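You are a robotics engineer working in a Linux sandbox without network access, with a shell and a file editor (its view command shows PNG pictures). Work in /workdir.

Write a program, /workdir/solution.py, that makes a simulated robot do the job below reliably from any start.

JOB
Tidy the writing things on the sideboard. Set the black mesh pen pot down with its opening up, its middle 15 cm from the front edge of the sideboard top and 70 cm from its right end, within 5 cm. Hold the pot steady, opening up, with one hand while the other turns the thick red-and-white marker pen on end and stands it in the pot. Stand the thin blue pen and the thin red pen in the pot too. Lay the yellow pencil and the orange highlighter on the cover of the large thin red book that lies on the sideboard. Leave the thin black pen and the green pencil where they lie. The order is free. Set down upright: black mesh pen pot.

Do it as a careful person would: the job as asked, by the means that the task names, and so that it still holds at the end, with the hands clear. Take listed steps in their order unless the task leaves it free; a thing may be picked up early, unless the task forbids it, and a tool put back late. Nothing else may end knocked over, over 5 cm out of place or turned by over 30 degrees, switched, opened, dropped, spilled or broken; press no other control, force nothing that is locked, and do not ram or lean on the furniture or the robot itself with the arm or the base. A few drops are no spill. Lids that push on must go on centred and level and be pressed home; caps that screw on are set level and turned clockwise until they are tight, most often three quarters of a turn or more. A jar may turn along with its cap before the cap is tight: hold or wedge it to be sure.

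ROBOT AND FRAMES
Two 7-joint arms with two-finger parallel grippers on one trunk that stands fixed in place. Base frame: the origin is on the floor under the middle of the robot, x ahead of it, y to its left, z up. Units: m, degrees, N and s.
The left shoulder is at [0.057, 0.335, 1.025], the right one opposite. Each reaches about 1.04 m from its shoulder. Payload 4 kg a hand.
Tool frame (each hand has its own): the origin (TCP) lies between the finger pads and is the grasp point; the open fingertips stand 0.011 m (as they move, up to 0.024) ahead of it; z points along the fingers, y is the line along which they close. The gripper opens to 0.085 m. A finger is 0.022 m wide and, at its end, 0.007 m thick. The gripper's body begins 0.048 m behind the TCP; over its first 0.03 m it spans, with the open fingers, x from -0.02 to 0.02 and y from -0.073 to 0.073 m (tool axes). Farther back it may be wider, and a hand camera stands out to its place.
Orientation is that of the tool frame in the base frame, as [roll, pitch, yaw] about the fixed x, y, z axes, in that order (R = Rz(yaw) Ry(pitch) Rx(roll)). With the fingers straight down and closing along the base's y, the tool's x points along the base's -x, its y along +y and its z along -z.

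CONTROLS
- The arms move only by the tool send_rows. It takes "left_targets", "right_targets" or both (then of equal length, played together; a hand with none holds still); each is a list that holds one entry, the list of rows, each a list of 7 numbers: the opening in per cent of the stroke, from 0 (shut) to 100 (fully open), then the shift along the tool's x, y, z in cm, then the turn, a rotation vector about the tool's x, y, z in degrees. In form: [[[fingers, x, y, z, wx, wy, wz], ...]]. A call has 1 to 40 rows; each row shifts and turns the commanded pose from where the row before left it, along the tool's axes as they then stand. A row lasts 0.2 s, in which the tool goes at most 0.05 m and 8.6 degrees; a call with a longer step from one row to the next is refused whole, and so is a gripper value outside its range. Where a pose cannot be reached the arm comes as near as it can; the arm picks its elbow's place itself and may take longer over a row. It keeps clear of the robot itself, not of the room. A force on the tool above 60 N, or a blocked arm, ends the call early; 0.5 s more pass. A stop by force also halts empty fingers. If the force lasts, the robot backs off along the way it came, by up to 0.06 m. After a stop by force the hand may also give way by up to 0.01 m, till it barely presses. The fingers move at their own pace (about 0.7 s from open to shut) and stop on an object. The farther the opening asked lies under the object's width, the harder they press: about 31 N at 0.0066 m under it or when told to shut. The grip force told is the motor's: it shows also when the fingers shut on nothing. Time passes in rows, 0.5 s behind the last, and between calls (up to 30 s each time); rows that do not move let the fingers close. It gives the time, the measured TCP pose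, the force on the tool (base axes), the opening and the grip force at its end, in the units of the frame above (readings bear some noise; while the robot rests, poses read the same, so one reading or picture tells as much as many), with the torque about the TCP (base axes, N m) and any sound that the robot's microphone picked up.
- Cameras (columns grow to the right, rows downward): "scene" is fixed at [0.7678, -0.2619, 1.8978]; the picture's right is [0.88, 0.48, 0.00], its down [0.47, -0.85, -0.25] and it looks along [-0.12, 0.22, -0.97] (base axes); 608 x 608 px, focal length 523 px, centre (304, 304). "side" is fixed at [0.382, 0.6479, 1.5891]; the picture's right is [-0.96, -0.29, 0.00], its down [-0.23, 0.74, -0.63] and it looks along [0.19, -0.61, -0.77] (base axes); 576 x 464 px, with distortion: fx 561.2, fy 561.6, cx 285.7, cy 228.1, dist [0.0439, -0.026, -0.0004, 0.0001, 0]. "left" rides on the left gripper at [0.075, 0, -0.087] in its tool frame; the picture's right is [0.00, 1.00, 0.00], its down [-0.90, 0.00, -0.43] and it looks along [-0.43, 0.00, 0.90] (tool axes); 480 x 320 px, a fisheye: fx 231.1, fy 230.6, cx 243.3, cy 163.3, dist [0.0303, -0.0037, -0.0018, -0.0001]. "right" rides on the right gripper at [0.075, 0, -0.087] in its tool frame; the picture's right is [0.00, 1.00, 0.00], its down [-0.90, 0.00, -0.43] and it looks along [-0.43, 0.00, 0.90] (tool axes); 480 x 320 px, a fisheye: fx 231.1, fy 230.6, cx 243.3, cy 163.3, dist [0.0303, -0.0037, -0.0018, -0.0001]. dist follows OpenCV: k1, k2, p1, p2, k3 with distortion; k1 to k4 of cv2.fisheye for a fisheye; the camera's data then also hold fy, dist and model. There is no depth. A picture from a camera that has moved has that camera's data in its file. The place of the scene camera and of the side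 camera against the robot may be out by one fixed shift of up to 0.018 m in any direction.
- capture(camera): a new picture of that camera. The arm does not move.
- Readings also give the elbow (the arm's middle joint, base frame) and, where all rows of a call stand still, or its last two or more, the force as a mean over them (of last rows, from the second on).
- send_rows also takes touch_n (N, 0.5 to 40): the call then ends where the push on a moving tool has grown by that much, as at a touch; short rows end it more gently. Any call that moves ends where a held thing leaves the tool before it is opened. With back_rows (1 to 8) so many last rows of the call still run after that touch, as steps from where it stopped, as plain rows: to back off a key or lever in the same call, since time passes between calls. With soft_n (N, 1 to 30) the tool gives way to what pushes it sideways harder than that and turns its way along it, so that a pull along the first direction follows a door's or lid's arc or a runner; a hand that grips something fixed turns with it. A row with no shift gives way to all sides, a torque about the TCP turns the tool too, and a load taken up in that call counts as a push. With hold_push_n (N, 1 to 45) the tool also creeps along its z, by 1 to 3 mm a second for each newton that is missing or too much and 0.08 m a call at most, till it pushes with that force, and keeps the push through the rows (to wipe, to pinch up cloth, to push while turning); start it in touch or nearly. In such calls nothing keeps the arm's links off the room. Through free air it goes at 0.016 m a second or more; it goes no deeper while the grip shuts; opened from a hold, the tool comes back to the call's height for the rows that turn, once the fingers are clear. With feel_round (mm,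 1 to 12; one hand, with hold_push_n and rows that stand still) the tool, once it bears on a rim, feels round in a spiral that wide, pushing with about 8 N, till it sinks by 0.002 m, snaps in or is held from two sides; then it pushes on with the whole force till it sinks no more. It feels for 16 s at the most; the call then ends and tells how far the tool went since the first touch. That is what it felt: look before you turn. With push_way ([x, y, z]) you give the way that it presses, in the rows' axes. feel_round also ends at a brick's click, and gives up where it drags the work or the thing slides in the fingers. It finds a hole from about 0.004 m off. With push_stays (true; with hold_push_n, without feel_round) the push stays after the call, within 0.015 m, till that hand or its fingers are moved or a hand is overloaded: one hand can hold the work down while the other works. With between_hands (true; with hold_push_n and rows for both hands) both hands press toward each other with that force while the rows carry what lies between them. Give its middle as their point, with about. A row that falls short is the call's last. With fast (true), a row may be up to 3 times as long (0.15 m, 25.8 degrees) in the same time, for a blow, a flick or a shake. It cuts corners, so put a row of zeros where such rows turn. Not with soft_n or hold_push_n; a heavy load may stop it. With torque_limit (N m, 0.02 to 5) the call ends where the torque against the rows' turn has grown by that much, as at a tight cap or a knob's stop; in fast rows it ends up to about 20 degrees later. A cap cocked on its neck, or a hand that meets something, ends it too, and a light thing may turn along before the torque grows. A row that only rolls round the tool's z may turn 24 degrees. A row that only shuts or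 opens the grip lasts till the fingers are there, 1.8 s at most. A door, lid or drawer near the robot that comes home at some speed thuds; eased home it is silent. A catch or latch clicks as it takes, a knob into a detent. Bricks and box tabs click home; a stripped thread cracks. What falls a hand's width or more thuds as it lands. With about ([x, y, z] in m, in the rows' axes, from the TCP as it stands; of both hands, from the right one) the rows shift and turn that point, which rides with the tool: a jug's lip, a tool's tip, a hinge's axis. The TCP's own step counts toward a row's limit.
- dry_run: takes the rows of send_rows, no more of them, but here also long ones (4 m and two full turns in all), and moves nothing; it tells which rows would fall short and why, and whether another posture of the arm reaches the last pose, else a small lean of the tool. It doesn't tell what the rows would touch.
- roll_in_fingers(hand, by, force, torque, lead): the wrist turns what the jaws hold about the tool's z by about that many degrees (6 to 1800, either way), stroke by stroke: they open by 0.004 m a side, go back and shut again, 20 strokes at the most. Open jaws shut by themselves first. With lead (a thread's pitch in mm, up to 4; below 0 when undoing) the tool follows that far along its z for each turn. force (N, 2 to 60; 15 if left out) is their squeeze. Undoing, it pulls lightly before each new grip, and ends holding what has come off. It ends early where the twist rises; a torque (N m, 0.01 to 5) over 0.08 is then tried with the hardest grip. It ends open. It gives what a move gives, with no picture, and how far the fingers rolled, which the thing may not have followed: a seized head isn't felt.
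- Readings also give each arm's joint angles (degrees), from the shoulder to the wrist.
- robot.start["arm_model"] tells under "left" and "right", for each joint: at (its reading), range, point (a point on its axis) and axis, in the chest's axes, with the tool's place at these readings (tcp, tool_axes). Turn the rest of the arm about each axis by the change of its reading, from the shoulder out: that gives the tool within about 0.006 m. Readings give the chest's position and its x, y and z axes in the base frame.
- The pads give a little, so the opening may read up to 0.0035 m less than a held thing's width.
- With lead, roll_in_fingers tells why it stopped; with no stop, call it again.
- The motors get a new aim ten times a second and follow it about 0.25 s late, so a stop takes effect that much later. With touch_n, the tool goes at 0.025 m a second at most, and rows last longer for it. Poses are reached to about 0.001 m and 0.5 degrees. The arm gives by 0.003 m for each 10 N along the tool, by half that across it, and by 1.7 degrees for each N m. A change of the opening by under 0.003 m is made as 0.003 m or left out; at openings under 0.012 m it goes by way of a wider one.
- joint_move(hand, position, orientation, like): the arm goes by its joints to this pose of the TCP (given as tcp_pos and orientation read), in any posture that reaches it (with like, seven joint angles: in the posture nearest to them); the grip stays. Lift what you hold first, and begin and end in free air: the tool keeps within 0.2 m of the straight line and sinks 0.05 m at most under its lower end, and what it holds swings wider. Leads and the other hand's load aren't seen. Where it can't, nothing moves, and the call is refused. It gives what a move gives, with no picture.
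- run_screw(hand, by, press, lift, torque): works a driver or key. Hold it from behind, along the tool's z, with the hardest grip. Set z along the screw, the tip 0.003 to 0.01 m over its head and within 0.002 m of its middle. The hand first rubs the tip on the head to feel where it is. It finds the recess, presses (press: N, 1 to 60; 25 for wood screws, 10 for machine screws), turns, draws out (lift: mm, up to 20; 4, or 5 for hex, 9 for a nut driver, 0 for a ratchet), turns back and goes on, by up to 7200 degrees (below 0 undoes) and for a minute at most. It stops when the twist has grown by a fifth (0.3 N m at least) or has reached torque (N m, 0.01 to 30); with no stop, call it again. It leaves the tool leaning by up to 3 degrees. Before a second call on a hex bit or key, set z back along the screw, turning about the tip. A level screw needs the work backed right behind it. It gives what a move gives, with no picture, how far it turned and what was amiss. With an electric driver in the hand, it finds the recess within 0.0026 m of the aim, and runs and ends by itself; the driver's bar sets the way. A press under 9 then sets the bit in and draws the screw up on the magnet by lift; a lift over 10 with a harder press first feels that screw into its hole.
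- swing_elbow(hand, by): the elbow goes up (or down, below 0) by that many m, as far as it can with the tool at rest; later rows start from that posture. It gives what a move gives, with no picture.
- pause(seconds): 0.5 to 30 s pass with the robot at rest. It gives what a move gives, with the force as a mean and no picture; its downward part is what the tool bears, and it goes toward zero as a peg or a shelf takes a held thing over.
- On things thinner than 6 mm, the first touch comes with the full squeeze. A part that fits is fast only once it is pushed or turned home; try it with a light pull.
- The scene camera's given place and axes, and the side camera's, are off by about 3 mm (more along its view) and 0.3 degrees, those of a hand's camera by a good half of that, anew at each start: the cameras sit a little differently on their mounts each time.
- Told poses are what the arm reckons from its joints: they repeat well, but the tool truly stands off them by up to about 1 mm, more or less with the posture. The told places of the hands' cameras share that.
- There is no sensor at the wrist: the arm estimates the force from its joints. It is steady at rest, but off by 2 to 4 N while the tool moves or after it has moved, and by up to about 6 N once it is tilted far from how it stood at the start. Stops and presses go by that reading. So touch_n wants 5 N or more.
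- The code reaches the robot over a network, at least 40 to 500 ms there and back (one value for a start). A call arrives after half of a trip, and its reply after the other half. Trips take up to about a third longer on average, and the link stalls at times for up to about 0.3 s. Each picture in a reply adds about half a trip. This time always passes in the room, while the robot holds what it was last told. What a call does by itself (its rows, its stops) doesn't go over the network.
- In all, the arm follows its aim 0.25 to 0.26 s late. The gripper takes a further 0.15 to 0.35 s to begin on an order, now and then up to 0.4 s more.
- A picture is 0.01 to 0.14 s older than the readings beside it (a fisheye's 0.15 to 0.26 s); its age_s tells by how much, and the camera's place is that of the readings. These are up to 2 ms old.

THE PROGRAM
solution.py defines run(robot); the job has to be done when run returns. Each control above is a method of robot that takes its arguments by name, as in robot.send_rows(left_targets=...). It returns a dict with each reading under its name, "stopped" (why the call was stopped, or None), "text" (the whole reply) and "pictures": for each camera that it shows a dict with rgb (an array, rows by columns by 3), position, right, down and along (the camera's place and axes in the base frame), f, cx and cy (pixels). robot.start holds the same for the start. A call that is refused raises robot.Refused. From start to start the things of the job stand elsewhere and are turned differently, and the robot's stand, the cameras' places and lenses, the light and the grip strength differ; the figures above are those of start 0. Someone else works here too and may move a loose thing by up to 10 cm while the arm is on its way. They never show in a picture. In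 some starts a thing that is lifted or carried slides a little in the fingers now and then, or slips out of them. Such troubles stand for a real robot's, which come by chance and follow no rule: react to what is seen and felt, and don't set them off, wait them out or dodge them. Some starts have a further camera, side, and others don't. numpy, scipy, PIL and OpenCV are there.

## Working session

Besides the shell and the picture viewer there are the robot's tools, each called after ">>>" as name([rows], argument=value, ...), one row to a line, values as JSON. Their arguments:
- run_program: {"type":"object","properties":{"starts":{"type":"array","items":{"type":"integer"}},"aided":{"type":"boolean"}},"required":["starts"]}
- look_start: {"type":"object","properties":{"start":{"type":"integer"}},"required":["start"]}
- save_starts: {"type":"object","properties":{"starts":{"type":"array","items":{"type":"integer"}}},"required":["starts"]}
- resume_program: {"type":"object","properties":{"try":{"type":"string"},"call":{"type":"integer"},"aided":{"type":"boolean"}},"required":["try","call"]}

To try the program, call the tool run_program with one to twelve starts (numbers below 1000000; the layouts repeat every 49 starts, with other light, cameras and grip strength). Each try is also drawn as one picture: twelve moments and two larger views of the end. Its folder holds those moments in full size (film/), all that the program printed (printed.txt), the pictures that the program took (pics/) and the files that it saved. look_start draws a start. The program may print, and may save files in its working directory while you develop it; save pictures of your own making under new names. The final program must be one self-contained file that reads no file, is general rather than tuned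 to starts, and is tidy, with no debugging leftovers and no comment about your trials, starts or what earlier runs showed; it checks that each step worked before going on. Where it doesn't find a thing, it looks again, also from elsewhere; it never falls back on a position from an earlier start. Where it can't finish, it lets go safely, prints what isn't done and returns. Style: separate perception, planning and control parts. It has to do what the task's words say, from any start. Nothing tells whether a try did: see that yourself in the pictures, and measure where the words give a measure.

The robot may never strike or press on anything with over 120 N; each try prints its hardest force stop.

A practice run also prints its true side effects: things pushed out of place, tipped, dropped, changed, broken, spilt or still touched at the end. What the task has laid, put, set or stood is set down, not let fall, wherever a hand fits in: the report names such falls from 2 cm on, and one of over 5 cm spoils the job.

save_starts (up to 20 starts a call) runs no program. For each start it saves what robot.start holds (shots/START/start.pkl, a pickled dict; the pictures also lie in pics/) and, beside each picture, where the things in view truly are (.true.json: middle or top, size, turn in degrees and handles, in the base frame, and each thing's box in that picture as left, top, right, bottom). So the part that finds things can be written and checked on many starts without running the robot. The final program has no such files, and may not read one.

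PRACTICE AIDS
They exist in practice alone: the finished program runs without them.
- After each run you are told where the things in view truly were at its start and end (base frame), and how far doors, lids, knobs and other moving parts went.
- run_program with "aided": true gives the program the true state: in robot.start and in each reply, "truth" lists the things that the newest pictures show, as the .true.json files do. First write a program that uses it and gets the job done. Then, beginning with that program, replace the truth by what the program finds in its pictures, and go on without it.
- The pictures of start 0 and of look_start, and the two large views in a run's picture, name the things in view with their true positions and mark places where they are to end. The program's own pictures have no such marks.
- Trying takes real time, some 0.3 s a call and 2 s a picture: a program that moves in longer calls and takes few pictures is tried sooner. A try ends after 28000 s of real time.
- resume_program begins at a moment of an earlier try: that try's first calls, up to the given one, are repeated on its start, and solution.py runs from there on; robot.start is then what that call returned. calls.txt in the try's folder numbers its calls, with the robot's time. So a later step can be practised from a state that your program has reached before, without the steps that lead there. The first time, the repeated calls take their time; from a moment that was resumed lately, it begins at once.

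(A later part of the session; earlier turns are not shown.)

```bash
cd /workdir && head -c 28000 src/40_control.py
```

```text
# ======================================================================================
# Control
# ======================================================================================

MOST_ROWS = 40
MOST_STEPS = 30
MOST_LOOKS = 5
GUARD_FORCE = 9
TOUCH_FORCE = 5
TRAVEL_OPENING = 0.04
POT_GRIP_OPENING = 2 * POT_RADIUS - 0.0088
POT_TOLERANCE = 0.025
EASY_GRASP = 4.2


class Setback(Exception):
    """A step did not go as planned."""


def rows_along(start, path, opening):
    fingers = float(np.clip(100 * opening / STROKE, 0, 100))
    rows = []
    for before, after in zip([start, *path], path):
        spin = np.degrees(Rotation.from_matrix(before.axes.T @ after.axes).as_rotvec())
        rows.append([fingers, *map(float, 100 * before.to_tool(after.position)), *map(float, spin)])
    return rows


class Body:
    """The two arms: their readings, and checked moves along paths."""

    def __init__(self, robot):
        self.robot, self.readings = robot, robot.start
        self.arms = {hand: Arm(robot.start["arm_model"][hand], robot.start["chest position"], robot.start["chest axes"])
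                     for hand in HANDS}
        self.asked = {hand: STROKE for hand in HANDS}

    def pose(self, hand):
        axes = Rotation.from_euler("xyz", self.readings[f"{hand}_orientation"], degrees=True).as_matrix()
        return Pose(np.array(self.readings[f"{hand}_tcp_pos"]), axes)

    def joints(self, hand):
        return np.array(self.readings[f"{hand}_joint angles"])

    def width(self, hand):
        return self.readings[f"{hand}_width"]

    def spheres(self, hand):
        return np.vstack([self.arms[hand].link_spheres(self.joints(hand)),
                          placed(hand_spheres(self.width(hand)), [self.pose(hand)])[0]])

    def is_gripping(self, hand, radius):
        """Whether the fingers press on something as wide as a thing of this radius."""
        return -0.0055 < self.width(hand) - 2 * radius < 0.007 and self.width(hand) > self.asked[hand] + 0.002

    def is_at(self, hand, pose, distance=0.005, angle=3):
        now = self.pose(hand)
        return np.linalg.norm(now.position - pose.position) < distance and angle_between(now.axes, pose.axes) < angle

    def can_follow(self, hand, path):
        stride = -(-len(path) // MOST_ROWS)
        rows = rows_along(self.pose(hand), path[::-stride][::-1], self.asked[hand])
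        try:
            return "fall short" not in self.robot.dry_run(**{f"{hand}_targets": [rows]})["text"]
        except self.robot.Refused:
            return False

    def send(self, hand, path, force=None):
        """Send the hand along a short path, and tell why it stopped, if it did."""
        options = {} if force is None else {"touch_n": force}
        rows = rows_along(self.pose(hand), path, self.asked[hand])
        try:
            self.readings = self.robot.send_rows(**{f"{hand}_targets": [rows]}, **options)
        except self.robot.Refused as refusal:
            raise Setback(f"a move of the {hand} hand was refused: {refusal}") from refusal
        return self.readings["stopped"]

    def move(self, hand, path, opening=None, guard=None):
        """Follow a path to its end; with a guard, slowly and giving up at that push."""
        if opening is not None:
            self.asked[hand] = opening
        for first in range(0, len(path), MOST_ROWS):
            part = path[first:first + MOST_ROWS]
            stopped = self.send(hand, part, guard)
            if stopped or not self.is_at(hand, part[-1]):
                raise Setback(stopped or f"the {hand} hand fell short")

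    def go(self, hand, pose, step=0.02, guard=None):
        self.move(hand, leg(self.pose(hand), pose, step), guard=guard)

    def feel(self, hand, pose, direction, beyond):
        """Creep to a pose and on in that direction until a touch; gives how far short of the pose that was.

        The force is only an estimate, so an early touch has to be felt twice.
        """
        for _ in range(2):
            self.send(hand, leg(self.pose(hand), pose.shifted(beyond * direction), 0.003)[:MOST_ROWS], TOUCH_FORCE)
            short = float((pose.position - self.pose(hand).position) @ direction)
            if short < 0.005:
                break
        return short

    def grip(self, hand, opening):
        self.asked[hand] = opening
        self.send(hand, [self.pose(hand)])

    def swing(self, hand, pose, posture):
        """Go by the joints to a pose, in the posture nearest to the one given; tells whether that was possible."""
        orientation = Rotation.from_matrix(pose.axes).as_euler("xyz", degrees=True)
        try:
            self.readings = self.robot.joint_move(hand=hand, position=pose.position.tolist(),
                                                  orientation=orientation.tolist(), like=list(map(float, posture)))
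        except self.robot.Refused:
            return False
        return self.is_at(hand, pose)


class Eyes:
    """Takes pictures and keeps the model of the sideboard up to date."""

    def __init__(self, robot, body):
        self.robot, self.body = robot, body
        self.world = World(*WITHIN_REACH)
        self.scene_shift = np.zeros(3)
        self.scene = None
        self.wood = {}

    def view(self, camera, held=None):
        picture = self.robot.capture(camera=camera)["pictures"][camera]
        view = View(picture, self.scene_shift if camera == "scene" else np.zeros(3))
        view = view.hiding(np.vstack([self.body.spheres(hand) for hand in HANDS]))
        if held is not None:
            view = view.hiding(held.to_base(self.body.pose(camera)).spheres(45))
        view.balance(self.world.bare_wood(), self.wood.get(camera))
        self.wood[camera] = view.wood
        return view

    def update(self, view, names):
        """Update the book, the pot and the things named; gives the names of those that the view shows."""
        world = self.world
        if world.book is None or not view.fisheye or view.is_close(world.book.centre):
            world.book = find_book(view, world)
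        shown = {"pot"} if update_pot(world, view) else set()
        past_tall_things = view.hiding(world.tall_spheres())
        for name in names:
            if update_lying(world, past_tall_things, name):
                world.standing.pop(name, None)
                shown.add(name)
        return shown

    def look_over(self):
        self.scene = self.view("scene")
        self.update(self.scene, KINDS)

    def look_closely(self, hand, held=None):
        """Update what is near a hand; gives the view and the names of the things that it shows."""
        view = self.view(hand, held)
        return view, self.update(view, [name for name, rod in self.world.lying.items() if view.is_close(rod.centre)])

    def look_into_pot(self, views, names):
        for name in names:
            rod, quality = find_standing(views, self.world.pot, name)
            if quality >= STANDING_FOUND:
                self.world.standing[name] = rod

    def measure_top(self, views):
        """Find the top's edges, and then what is on it, from a view of each hand."""
        world = self.world
        for edge, outward in (("front", -AHEAD), ("back", AHEAD)):
            points = [find_edge(view, np.array([view.position[0] + 0.05, view.position[1] / 2, TOP_HEIGHT]), outward, 0.3, 0.4)
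                      for view in views.values()]
            if any(point is None for point in points) or abs(points[0][0] - points[1][0]) > 0.015:
                return False
            setattr(world, edge, float(points[0][0] + points[1][0]) / 2)
        world.right, world.left = views["right"].position[1] - 0.5, views["left"].position[1] + 0.5
        world.plant = np.vstack([find_plant(view, world) for view in views.values()])
        world.book = find_book(views["right"], world) or find_book(views["left"], world)
        for edge, outward in (("right", -LEFTWARD), ("left", LEFTWARD)):
            inside = np.array([(world.front + world.back) / 2, views[edge].position[1], TOP_HEIGHT])
            point = find_edge(views[edge].hiding(world.covering_spheres()), inside, outward, 0.45 * (world.back - world.front), 0.55)
            if point is None:
                return False
            setattr(world, edge, float(point[1]))
        for view in views.values():
            self.update(view, KINDS)
        return True

    def align_scene_camera(self):
        """Shift the scene camera until it agrees with the hands' cameras."""
        view, pairs = self.view("scene"), []
        for name, rod in self.world.lying.items():
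            seen, quality = find_lying(view, self.world, name, rod.centre)
            if quality >= ROD_FOUND and seen.offset_from(rod) < 0.04:
                pairs.append((seen.centre, rod.centre))
        if len(pairs) >= 2:
            self.scene_shift = camera_shift(view.position, *zip(*pairs))


class Skills:
    """What the hands can do with the things. Each skill looks before it acts and checks its outcome."""

    def __init__(self, robot):
        self.body = Body(robot)
        self.eyes = Eyes(robot, self.body)
        self.world = self.eyes.world
        self.held = {}
        self.pot_hand = None
        self.resting = {hand: np.array(HOME_POSTURE) for hand in HANDS}

    def planner(self, hand):
        """Plans made at home keep farther off the joints' limits, which leaves room to amend them on the way."""
        reserve = FAR_RESERVE if self.body.is_at(hand, HOME[hand]) else NEAR_RESERVE
        return Planner(self.body.arms[hand], self.world, self.body.spheres(OTHER[hand]), reserve)

    def state(self, hand):
        return self.body.joints(hand), self.body.pose(hand)

    def choose(self, hand, plans):
        """The first of the plans that the robot confirms, or None."""
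        return next((plan for plan in itertools.islice(plans, 5) if self.body.can_follow(hand, plan.path)), None)

    def close_in(self, hand, plans, look, plan=None, reach=0.025):
        """Go to a plan's first stop, look and plan anew, until the stop stays where it is."""
        looked = False
        for _ in range(MOST_LOOKS):
            plan = plan or self.choose(hand, plans())
            if plan is None:
                raise Setback(f"the {hand} hand has no way to go on")
            there = looked and self.body.is_at(hand, plan.approach[-1], reach, 20)
            self.body.move(hand, plan.approach, plan.opening)
            if there:
                return plan
            look()
            plan, looked = None, True
        raise Setback(f"the {hand} hand's aim does not settle")

    def travel(self, hand, goal):
        opening = self.body.width(hand)
        found = self.planner(hand).route(*self.state(hand), goal, opening)
        if found is not None:
            self.body.move(hand, found[0])
        return found is not None

    def go_home(self, hand):
        body = self.body
        if not body.is_at(hand, HOME[hand]) and not self.travel(hand, HOME[hand]):
            body.go(hand, self.planner(hand).raised(body.pose(hand), HOME[hand].position[2]), guard=GUARD_FORCE)
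            self.travel(hand, HOME[hand])
        if np.abs(body.joints(hand) - self.resting[hand]).max() > 20 or not body.is_at(hand, HOME[hand]):
            self.settle(hand)
        if body.asked[hand] != TRAVEL_OPENING:
            body.grip(hand, TRAVEL_OPENING)

    def settle(self, hand):
        """Bring the arm from free air into its resting posture, in stages if it has to turn over on the way."""
        body, arm = self.body, self.body.arms[hand]
        if not body.swing(hand, HOME[hand], HOME_POSTURE):
            postures = np.linspace(body.joints(hand), HOME_POSTURE, 16)
            if self.planner(hand).room(np.array([arm.spheres(q, STROKE) for q in postures])).min() > 0.03:
                for posture in postures[3::3]:
                    body.swing(hand, arm.forward(posture)[0], posture)
            if not body.swing(hand, HOME[hand], HOME_POSTURE):
                self.travel(hand, HOME[hand])
                return
        self.resting[hand] = body.joints(hand)

    def survey(self):
        for hand in HANDS:
            self.settle(hand)
        for ahead in (0.55, 0.62, 0.58, 0.51):
            views = {}
            for hand in HANDS:
                lookout = Pose(np.array([ahead, HOME[hand].position[1], 1.12]), tool_axes(0, 20))
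                self.body.move(hand, leg(self.body.pose(hand), lookout), TRAVEL_OPENING)
                views[hand] = self.eyes.view(hand)
                self.body.go(hand, HOME[hand], 0.03)
            if self.eyes.measure_top(views):
                return self.eyes.align_scene_camera()
        raise Setback("the edges of the sideboard are not found")

    def inspect(self, places):
        """Look at these places along the top from close by."""
        world = self.world
        for y in places:
            hand = "left" if y > 0 else "right"
            lookout = Pose(np.array([world.front + 0.12, y, 1.0]), tool_axes(0, 25))
            if self.travel(hand, lookout):
                view = self.eyes.view(hand)
                self.eyes.update(view, KINDS)
                if world.pot is not None and view.is_close(world.pot + POT_HEIGHT * UP):
                    self.eyes.look_into_pot([view, self.eyes.scene], [n for n in FOR_THE_POT if n not in world.lying])
            self.go_home(hand)

    def pick_plans(self, hand, name, by_the_end, onward, limit=np.inf, planner=None):
        planner = planner or self.planner(hand)
        if name not in planner.world.lying:
            return iter(())
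        grasps = planner.grasps(planner.world.lying[name], by_the_end, self.body.pose(hand))
        return planner.pick(*self.state(hand), self.body.width(hand), [g for g in grasps if g.cost <= limit], onward)

    def pick(self, hand, name, plans, plan=None):
        body, world = self.body, self.world

        def look():
            if name not in self.eyes.look_closely(hand)[1]:
                world.lying.pop(name, None)
                raise Setback(f"the {name} is not where it was")

        for _ in range(MOST_LOOKS):
            grasp, plan = self.close_in(hand, plans, look, plan).action, None
            aim = world.lying[name]
            try:
                body.go(hand, grasp.pose.backed(0.035), guard=GUARD_FORCE)
                self.eyes.look_closely(hand)
                if name in world.lying and world.lying[name].offset_from(aim) < 0.007:
                    return self.grasp(hand, grasp)
            except Setback:
                if hand not in self.held:
                    body.grip(hand, grasp.opening)
                    body.go(hand, grasp.hover)
                raise
            body.go(hand, grasp.hover)
        raise Setback(f"the {name} does not keep still")

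    def grasp(self, hand, grasp):
        body, name = self.body, grasp.held.name
        body.go(hand, grasp.pose.backed(0.012), guard=GUARD_FORCE)
        short = body.feel(hand, grasp.pose, grasp.pose.axes[:, 2], 0.007)
        if short > 0.006:
            raise Setback(f"the fingers met something over the {name}")
        body.go(hand, body.pose(hand).shifted(0.0005 * UP) if short > -0.005 else grasp.pose)
        body.grip(hand, 0.0)
        if not body.is_gripping(hand, grasp.held.kind.radius):
            raise Setback(f"the fingers missed the {name}")
        self.held[hand] = grasp.held
        del self.world.lying[name]
        body.go(hand, grasp.lifted, 0.01)

    def look_with_load(self, hand):
        """Look around, and at how the held thing sits in the fingers."""
        held = self.held[hand]
        if not self.body.is_gripping(hand, held.kind.radius):
            raise Setback(f"the {held.name} has left the fingers")
        view, shown = self.eyes.look_closely(hand, held)
        seen, quality = find_held(view, self.body.pose(hand), held)
        if quality >= HELD_FOUND:
            self.held[hand] = seen
        return view, shown

    def lay(self, hand, spots):
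        """Lay the held thing on one of the spots, which are worked out by spots(planner)."""
        body, name = self.body, self.held[hand].name
        opening = 2 * KINDS[name].radius + 0.014

        def plans():
            planner = self.planner(hand)
            return planner.lay(*self.state(hand), self.held[hand], opening, spots(planner))

        pose = self.close_in(hand, plans, partial(self.look_with_load, hand)).action
        if body.feel(hand, pose, -UP, 0.012) > 0.014:
            body.go(hand, pose.shifted(0.025 * UP))
            raise Setback(f"something is in the way of the {name}")
        self.let_go(hand, opening)

    def let_go(self, hand, opening):
        self.body.grip(hand, opening)
        rod = self.held.pop(hand).to_base(self.body.pose(hand))
        self.world.lying[rod.name] = rod
        self.body.go(hand, self.body.pose(hand).backed(HOVER), 0.012)
        if rod.name not in self.eyes.look_closely(hand)[1]:
            self.world.lying.pop(rod.name, None)

    def stand(self, hand):
        """Turn the held pen on end and stand it in the pot."""
        body, world, name = self.body, self.world, self.held[hand].name

        def plans(look_first):
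            return self.planner(hand).stand(*self.state(hand), self.held[hand], look_first)

        def look_at_pot():
            view, shown = self.look_with_load(hand)
            if "pot" not in shown and self.pot_hand is None:
                self.eyes.scene = self.eyes.view("scene")
                if not update_pot(world, self.eyes.scene):
                    raise Setback("the pot is not where it was")
            self.eyes.look_into_pot([view, self.eyes.scene], list(world.standing))

        for _ in range(3):
            self.close_in(hand, partial(plans, True), look_at_pot, reach=0.06)
            way = self.close_in(hand, partial(plans, False), partial(self.look_with_load, hand)).action
            if self.insert(hand, way):
                break
        else:
            raise Setback(f"the {name} does not go into the pot")
        body.grip(hand, way.opening)
        world.standing[name] = self.held.pop(hand).to_base(body.pose(hand))
        body.move(hand, leg(body.pose(hand), way.clear, 0.012) + leg(way.clear, way.view))
        view, _ = self.eyes.look_closely(hand)
        del world.standing[name]
        self.eyes.look_into_pot([view], [name, *world.standing])
        if name not in world.standing:
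            raise Setback(f"the {name} is not seen in the pot")

    def insert(self, hand, way):
        """Lower the held pen to the pot's floor; if it is not there in the end, draw it out again."""
        body, held = self.body, self.held[hand]
        down = unit(way.seated.position - way.entry.position)
        blocked = body.send(hand, leg(body.pose(hand), way.seated.shifted(-0.026 * down), 0.01), GUARD_FORCE)
        seated = not blocked and body.feel(hand, way.seated, down, 0.02) < 0.022
        if seated:
            self.look_with_load(hand)
            tip = min(self.held[hand].to_base(body.pose(hand)).points(2), key=lambda end: end[2])
            seated = level_distance(tip, self.world.pot) < POT_RADIUS
        if self.pot_hand is not None and not body.is_gripping(self.pot_hand, POT_RADIUS):
            body.go(hand, way.entry, 0.012)
            raise Setback("the pot has left the fingers")
        if not seated:
            body.go(hand, way.entry, 0.012)
            if not body.is_gripping(hand, held.kind.radius):
                raise Setback(f"the {held.name} has left the fingers")
        return seated

    def pot_plans(self, hand, place, yaws):
        return self.planner(hand).take_pot(*self.state(hand), self.body.width(hand), place, yaws)

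    def hold_pot(self, hand, plan):
        """Take the pot, set it down where the plan ends, and keep hold of it there."""
        body, world = self.body, self.world
        end = plan.action[1].action
        place, yaw = pot_under(end), bearing(end.axes[:, 2])

        def look():
            view, shown = self.eyes.look_closely(hand)
            if "pot" not in shown:
                raise Setback("the pot is not where it was")
            self.eyes.look_into_pot([view, self.eyes.scene], list(world.standing))

        grip, carrying = self.close_in(hand, partial(self.pot_plans, hand, place, (yaw, *POT_YAWS[hand])), look, plan).action
        self.pot_hand = hand
        body.go(hand, grip, 0.01, GUARD_FORCE)
        body.grip(hand, POT_GRIP_OPENING)
        if not body.is_gripping(hand, POT_RADIUS):
            raise Setback("the fingers missed the pot")
        if not body.is_at(hand, carrying.action, 0.012):
            try:
                body.move(hand, carrying.approach)
            finally:
                self.lower_pot(hand)
        if "pot" not in self.eyes.look_closely(hand)[1] or not body.is_gripping(hand, POT_RADIUS):
            raise Setback("the pot does not stand upright in the fingers")

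    def lower_pot(self, hand):
        pose = self.body.pose(hand)
        height = pose.position[2] - TOP_HEIGHT - POT_GRIP_HEIGHT
        if self.body.is_gripping(hand, POT_RADIUS):
            self.body.feel(hand, pose.shifted(-height * UP), -UP, 0.01)
        self.world.move_pot(pot_under(pose))

    def release_pot(self):
        hand, self.pot_hand = self.pot_hand, None
        self.body.grip(hand, STROKE)
        self.body.go(hand, Planner.before_pot(self.body.pose(hand)), 0.01)
        self.eyes.look_closely(hand)

    def put_down(self, hand):
        """Free a hand of its pen, laying that on the top if it is still in the fingers."""
        held = self.held[hand]
        if self.body.is_gripping(hand, held.kind.radius):
            try:
                return self.lay(hand, lambda planner: planner.spots_on_top(held.name))
            except Setback:
                if hand not in self.held:
                    return
        if self.body.is_gripping(hand, held.kind.radius):
            pose = self.body.pose(hand)
            self.body.send(hand, leg(pose, pose.shifted((TOP_HEIGHT - pose.position[2]) * UP), 0.01), GUARD_FORCE)
            return self.let_go(hand, 2 * held.kind.radius + 0.014)
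        del self.held[hand]

    def rest(self):
        """Let go of everything safely and bring both hands home."""
        for hand in list(self.held):
            self.put_down(hand)
        if self.pot_hand is not None:
            self.go_home(OTHER[self.pot_hand])
            self.release_pot()
        for hand in HANDS:
            self.go_home(hand)


class Job:
    """Chooses the next step from how things stand, until nothing is left to do."""

    def __init__(self, robot):
        self.skills = Skills(robot)
        self.world = self.skills.world
        self.shifted = []

    def missing(self):
        world = self.world
        names = [name for name in FOR_THE_BOOK + FOR_THE_POT if name not in world.lying and name not in world.standing]
        return names + [name for name, thing in (("pot", world.pot), ("book", world.book)) if thing is None]

    def is_pot_placed(self):
        return self.world.pot is not None and level_distance(self.world.pot, self.world.pot_goal) < POT_TOLERANCE

    def left_to_do(self):
        undone = [f"lay the {name} on the book" for name in FOR_THE_BOOK if not self.world.is_on_book(name)]
        undone += [f"stand the {name} in the pot" for name in FOR_THE_POT if name not in self.world.standing]
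        return undone + ["set the pot in its place"] * (not self.is_pot_placed())

    def steps(self):
        """The steps that are open, most wanted first. Each tells whether it found a way and was carried out."""
        world = self.world
        ways = {name: self.lay_on_book for name in FOR_THE_BOOK if world.book is not None and not world.is_on_book(name)}
        if world.pot is not None:
            ways.update({name: self.stand_pen for name in THIN_PENS}, marker=self.stand_marker)
        for group in ((*FOR_THE_BOOK, "marker"), THIN_PENS):
            names = [name for name in group if name in ways and name in world.lying]
            for limit in (EASY_GRASP, np.inf):
                yield from (partial(ways[name], name, limit) for name in names)
                yield from (partial(self.shift_aside, name, limit) for name in names if name not in self.shifted)
            if world.pot is not None and not self.is_pot_placed():
                yield self.place_pot
        stuck = [name for name in ways if name in world.lying and self.shifted.count(name) < 2]
        yield from (partial(self.shift_aside, name, np.inf) for name in stuck)

    def hands_for(self, name):
        """Both hands, the nearer one first."""
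        return HANDS if self.world.lying[name].centre[1] > 0 else HANDS[::-1]

    def fetch(self, hands, name, by_the_end, onward, limit):
        """Pick a thing up with the first of the hands that can bring it where it has to go."""
        for hand in hands:
            plans = partial(self.skills.pick_plans, hand, name, by_the_end, onward)
            plan = self.skills.choose(hand, plans(limit))
            if plan is not None:
                self.skills.pick(hand, name, partial(plans, limit + 1.5), plan)
                return hand
        return None

    def carry_over(self, hands, name, spots, limit):
        def onward(planner, joints, grasp):
            return planner.lay(joints, grasp.lifted, grasp.held, grasp.opening, spots(planner))

        hand = self.fetch(hands, name, False, onward, limit)
        if hand is not None:
            self.skills.lay(hand, spots)
        return hand is not None

    def lay_on_book(self, name, limit):
        margin = 0.026 if limit == EASY_GRASP else 0.012
        return self.carry_over(HANDS[::-1], name, lambda planner: planner.spots_on_book(name, margin), limit)

    def shift_aside(self, name, limit):
        shifted = self.carry_over(self.hands_for(name), name, lambda planner: planner.spots_on_top(name), limit)
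        self.shifted += [name] * shifted
        return shifted

    @staticmethod
    def into_pot(planner, joints, grasp):
        return planner.stand(joints, grasp.lifted, grasp.held, True)

    def stand_pen(self, name, limit):
        hand = self.fetch(self.hands_for(name), name, True, self.into_pot, limit)
        if hand is not None:
            self.skills.stand(hand)
        return hand is not None

    def stand_marker(self, name, limit):
        """One hand holds the pot, in its final place if that is free, and the other brings the marker."""
        skills, world = self.skills, self.world
        for place, holder in itertools.product((world.pot_goal, world.pot), HANDS):
            hand = OTHER[holder]
            for plan in skills.pot_plans(holder, place, POT_YAWS[holder]):
                holding = skills.body.arms[holder].spheres(plan.joints, 2 * POT_RADIUS)
                planner = Planner(skills.body.arms[hand], world.with_pot_at(place), holding)
                if next(skills.pick_plans(hand, name, True, self.into_pot, limit, planner), None) is None or \
                        not skills.body.can_follow(holder, plan.path):
                    continue
                skills.hold_pot(holder, plan)
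                if self.fetch([hand], name, True, self.into_pot, np.inf) is None:
                    raise Setback(f"the {name} is out of the free hand's reach")
                skills.stand(hand)
                return True
        return False

    def place_pot(self):
        for offset, hand in itertools.product(POT_OFFSETS, HANDS):
            yaws = POT_YAWS[hand] + POT_YAWS[OTHER[hand]]
            plan = self.skills.choose(hand, self.skills.pot_plans(hand, self.world.pot_goal + offset, yaws))
            if plan is not None:
                self.skills.hold_pot(hand, plan)
                return True
        return False

    def search(self):
        """Look for missing things from places along the whole top."""
        for y in np.linspace(sel
```

```bash
cd /workdir && tail -c +28001 src/40_control.py; cat dev/b.sh; cat dev/log.sh
```

```text
f.world.right + 0.22, self.world.left - 0.42, 4):
            if self.missing():
                self.skills.inspect([y])

    def take_step(self):
        """Do one step, and tell whether there may be more to do."""
        skills, world = self.skills, self.world
        skills.rest()
        skills.eyes.look_over()
        self.search()
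        if any(step() for step in self.steps()):
            return True
        before = self.left_to_do()
        skills.inspect([thing[1] for thing in (world.pot, world.book and world.book.centre) if thing is not None])
        return self.left_to_do() != before

    def work(self):
        self.skills.survey()
        for _ in range(MOST_STEPS):
            try:
                if not self.take_step():
                    return
            except Setback as setback:
                print(f"Setback: {setback}")
        self.skills.rest()


def run(robot):
    job = Job(robot)
    try:
        job.work()
    except Setback as setback:
        print(f"Giving up: {setback}")
    undone = job.left_to_do()
    print("Not done: " + "; ".join(undone) if undone else "The writing things are tidied.")
#!/bin/bash
# b.sh run : anomalies of all starts of a run
for d in /workdir/runs/$(printf %03d $1)_start*; do s=${d##*start}
python - $d/log.txt $s <<'Q'
import re,sys
out=[];last=''
for l in open(sys.argv[1]):
    n=re.match(r'\[ *(\d+)',l); n=n[1] if n else ''
    m=re.search(r'> (grasp|lay|insert|hold_pot) (\w)',l)
    if m: last=m[1]
    m=re.search(r'> grasp (\w).*cost (\S+)',l)
    if m and float(m[2])>3.5: out.append(f'{n}:cost{m[2]}')
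    m=re.search(r'feel short (\S+)',l)
    if m and not -4.5<float(m[1])<5: out.append(f'{n}:{last}{m[1]}')
    m=re.search(r'SETBACK (\w+) (.*)',l)
    if m and not any(o.startswith(n+':SB') for o in out): out.append(f'{n}:SB {m[1]} '+('SLIP' if 'left the tool' in m[2] else m[2][:60]))
    if re.search('REFUSED|DRY|Error',l): out.append(n+':'+l[13:90].strip())
    if re.search(r'\] [lr] .* 9 \[.*stopped',l): out.append(n+':GUARD')
    if re.search(r'> (inspect|shift_aside)',l) and 'inspect' in l: out.append(n+':insp')
    if re.search(r'(?i)thud|clatter|sound',l): out.append(n+':'+l.strip()[-50:])
print(sys.argv[2],' | '.join(out))
Q
done
#!/bin/bash
# log.sh run from to : compact log
f=$(ls -d /workdir/runs/$(printf %03d ${1%%_*})_start${1#*_})/log.txt
grep -v "find_pot q-\?0.[012]\|q0.00\|find_lying \(black\|green\)" $f | awk -F'[][ ]+' -v a=${2:-0} -v b=${3:-9999} '$2>=a && $2<=b' | sed -e 's/^\[ *\([0-9]*\) *[0-9.]*\]/\1/' -e 's/stopped in row \([0-9]*\) ([a-z]* hand): the force on the tool changed.*/TOUCH\1/' -e 's/  */ /g' -e 's/find_lying \([a-z ]*\) \(q[0-9.]* seen[0-9.]*\) [a-z ]*/L \1 \2 /' | cut -c1-170
```

```bash
cd /workdir && dev/log.sh 12_100 95 135; cat runs/012_start100/printed.txt
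```

```text
95 r 13 [0.611 0.035 1.045] w 0.0308 F [0.7, -0.9, 0.9] q [ 16 32 -22 74 4 48 14] 
96 capture right
96 find_pot q0.50 [0.632 0.065 0.8 ] err[2 2 0] Tyaw-34 Ttilt0
96 find_standing q0.90 marker [0.645 0.075 0.87 ] b-128 d-71 err[3 2 0] Tyaw-132 Ttilt69
97 r 16 [ 0.339 -0.35 1.099] w 0.0308 F [-0.3, -0.3, 0.7] q [ -4 -5 0 101 0 83 4] 
98 r 1 [ 0.34 -0.349 1.099] w 0.0396 F [-0.3, -0.3, 0.7] q [ -4 -4 0 101 0 83 4] 
98 > release_pot 
99 l 1 [0.626 0.07 0.872] w 0.0853 F [-1.6, -2.2, -2.8] q [ 1 53 0 112 -115 63 165] 
100 l 11 [0.581 0.148 0.919] w 0.0853 F [-0.1, -2.6, -5.0] q [ -8 44 4 120 -104 68 163] 
101 capture left
101 find_pot q0.92 [0.63 0.065 0.8 ] err[0 2 0] Tyaw-34 Ttilt0
102 l 21 [0.341 0.35 1.101] w 0.0853 F [1.9, 0.1, -1.6] q [-14 -4 -9 100 -1 84 6] 
103 l 1 [0.341 0.35 1.101] w 0.0396 F [1.9, 0.3, -1.4] q [-14 -4 -9 100 -1 84 6] 
104 capture scene
104 find_pot q0.59 [0.628 0.065 0.8 ] err[-2 2 0] Tyaw-34 Ttilt0
104 L marker q0.26 seen1.0 [ 0.56 -0.249 0.808] b99 d0 err[ -82 -322 -62] Tyaw-132 Ttilt69
104 L blue pen q0.90 seen1.0 [0.574 0.334 0.805] b-168 d0 err[-1 -2 0] Tyaw-168 Ttilt0
104 L red pen q0.65 seen1.0 [0.599 0.281 0.805] b-1 d0 err[-1 1 0] Tyaw0 Ttilt0
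104 L yellow pencil q0.85 seen1.0 [ 0.673 -0.325 0.826] b142 d0 err[-6 6 0] Tyaw143 Ttilt0
104 L highlighter q0.84 seen1.0 [ 0.665 -0.384 0.831] b-51 d0 err[-1 4 1] Tyaw-51 Ttilt0
104 > stand_pen blue pen 4.2 
105 > pick left blue pen 
106 l 15 [0.65 0.351 0.906] w 0.0256 F [-0.1, 0.6, -1.2] q [ -5 62 -5 32 1 104 -10] 
107 capture left
107 find_pot q0.50 [0.63 0.063 0.8 ] err[0 0 0] Tyaw-34 Ttilt0
107 L blue pen q0.89 seen1.0 [0.576 0.336 0.805] b-168 d0 err[1 0 0] Tyaw-168 Ttilt0
107 L red pen q0.75 seen0.7 [0.597 0.282 0.805] b1 d0 err[-3 2 0] Tyaw0 Ttilt0
109 l 3 [0.651 0.352 0.907] w 0.0256 F [-0.9, 0.2, -0.1] q [ -5 63 -5 31 2 104 -10] 
110 l 3 9 [0.637 0.349 0.86 ] w 0.0256 F [0.1, 2.1, -1.5] q [ -5 61 -5 43 2 94 -10] 
111 capture left
111 L blue pen q0.60 seen0.6 [0.624 0.318 0.805] b-168 d0 err[ 1 -2 0] Tyaw-169 Ttilt0
111 L red pen q0.66 seen0.7 [0.597 0.281 0.805] b1 d0 err[-3 1 0] Tyaw0 Ttilt0
112 l 3 [0.652 0.352 0.907] w 0.0256 F [-0.7, 0.6, -1.9] q [ -5 62 -5 31 1 104 -10] 
112 < SETBACK pick the left hand has no way to go on
112 < SETBACK stand_pen the left hand has no way to go on
113 l 15 [0.34 0.35 1.1 ] w 0.0256 F [-0.3, -0.1, -2.4] q [-15 -4 -10 100 0 84 5] 
114 l 1 [0.34 0.35 1.101] w 0.0396 F [-0.9, -0.6, -1.8] q [-15 -4 -10 100 -1 84 6] 
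115 capture scene
115 find_pot q0.59 [0.628 0.065 0.8 ] err[-2 2 0] Tyaw-34 Ttilt0
115 L marker q0.26 seen1.0 [ 0.56 -0.249 0.808] b99 d0 err[ -82 -322 -62] Tyaw-132 Ttilt69
115 L blue pen q0.85 seen1.0 [0.622 0.318 0.805] b-168 d0 err[-1 -2 0] Tyaw-169 Ttilt0
115 L red pen q0.65 seen1.0 [0.598 0.281 0.805] b-1 d0 err[-2 1 0] Tyaw0 Ttilt0
115 L yellow pencil q0.85 seen1.0 [ 0.673 -0.325 0.826] b-37 d0 err[-6 6 0] Tyaw143 Ttilt0
115 L highlighter q0.85 seen1.0 [ 0.665 -0.384 0.831] b-51 d0 err[-1 4 1] Tyaw-51 Ttilt0
115 > stand_pen blue pen 4.2 
116 > pick left blue pen 
117 l 16 [0.684 0.332 0.908] w 0.0256 F [-0.6, 1.0, 0.4] q [ -3 60 -6 34 4 96 -12] 
118 capture left
118 find_pot q0.77 [0.629 0.062 0.8 ] err[-1 -1 0] Tyaw-34 Ttilt0
118 L red pen q0.52 seen0.6 [0.598 0.282 0.805] b0 d0 err[-2 2 0] Tyaw0 Ttilt0
118 L blue pen q0.89 seen1.0 [0.623 0.319 0.805] b-169 d0 err[ 0 -1 0] Tyaw-169 Ttilt0
120 l 3 [0.685 0.332 0.91 ] w 0.0256 F [0.1, 1.9, -0.4] q [ -3 60 -6 34 3 96 -12] 
121 l 3 9 [0.677 0.33 0.86 ] w 0.0256 F [0.7, -0.1, -0.6] q [ -3 60 -6 43 3 86 -13] 
122 capture left
122 L red pen q0.41 seen0.5 [0.56 0.283 0.805] b11 d0 err[-40 3 0] Tyaw0 Ttilt0
122 L blue pen q0.91 seen1.0 [0.623 0.319 0.805] b-169 d0 err[ 0 -1 0] Tyaw-169 Ttilt0
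122 > grasp left cost 0.3 open 0.026 held [-0.044 -0. 0.028] [-0.985 0. 0.174] roll 0
123 l 2 9 [0.672 0.33 0.837] w 0.0256 F [-0.7, 0.0, -0.5] q [ -4 61 -8 46 5 83 -13] 
124 l 7 5 [0.671 0.329 0.825] w 0.026 F [0.1, 0.7, 1.0] q [ -4 61 -8 48 5 81 -14] TOUCH7
124 feel short 0.1
125 l 1 [0.671 0.329 0.825] w 0.026 F [-0.1, 0.8, 0.4] q [ -4 61 -8 48 5 81 -14] 
126 l 1 [0.671 0.329 0.826] w 0.012 F [0.4, 0.8, 1.5] q [ -4 61 -8 48 5 81 -14] 
127 l 5 [0.678 0.33 0.866] w 0.012 F [1.1, -0.3, -1.7] q [ -4 60 -8 42 5 88 -13] 
127 > stand left 
129 l 15 [0.583 0.076 1.042] w 0.012 F [-0.2, 0.4, -2.5] q [ -2 19 -30 101 4 26 10] 
130 capture left
130 find_pot q0.32 [0.629 0.065 0.8 ] err[-1 2 0] Tyaw-34 Ttilt0
130 find_held q0.63 moved 2 blue pen [0.569 0.086 0.994] b144 d-47 err[0 0 2] Tyaw144 Ttilt48 prior err[0 0 1] Tyaw144 Ttilt48
130 find_standing q0.69 marker [0.642 0.077 0.869] b-137 d-69 err[ 0 4 -1] Tyaw-132 Ttilt69
132 l 4 [0.566 0.112 1.041] w 0.012 F [-0.2, -3.0, -4.5] q [-20 16 -44 112 -6 14 23] 
134 l 8 [0.615 0.076 1.042] w 0.012 F [-1.9, -2.5, -4.4] q [-25 39 -56 126 4 -41 31] 
135 capture left
135 find_held q0.59 moved 1 blue pen [0.627 0.067 0.993] b142 d-84 err[-1 0 2] Tyaw142 Ttilt85 prior err[-1 0 2] Tyaw142 Ttilt85
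Setback: the left hand has no way to go on
The writing things are tidied.
cpu 54 calls 188 goal [0.629 0.067] depth 0.418 len 1.402
```

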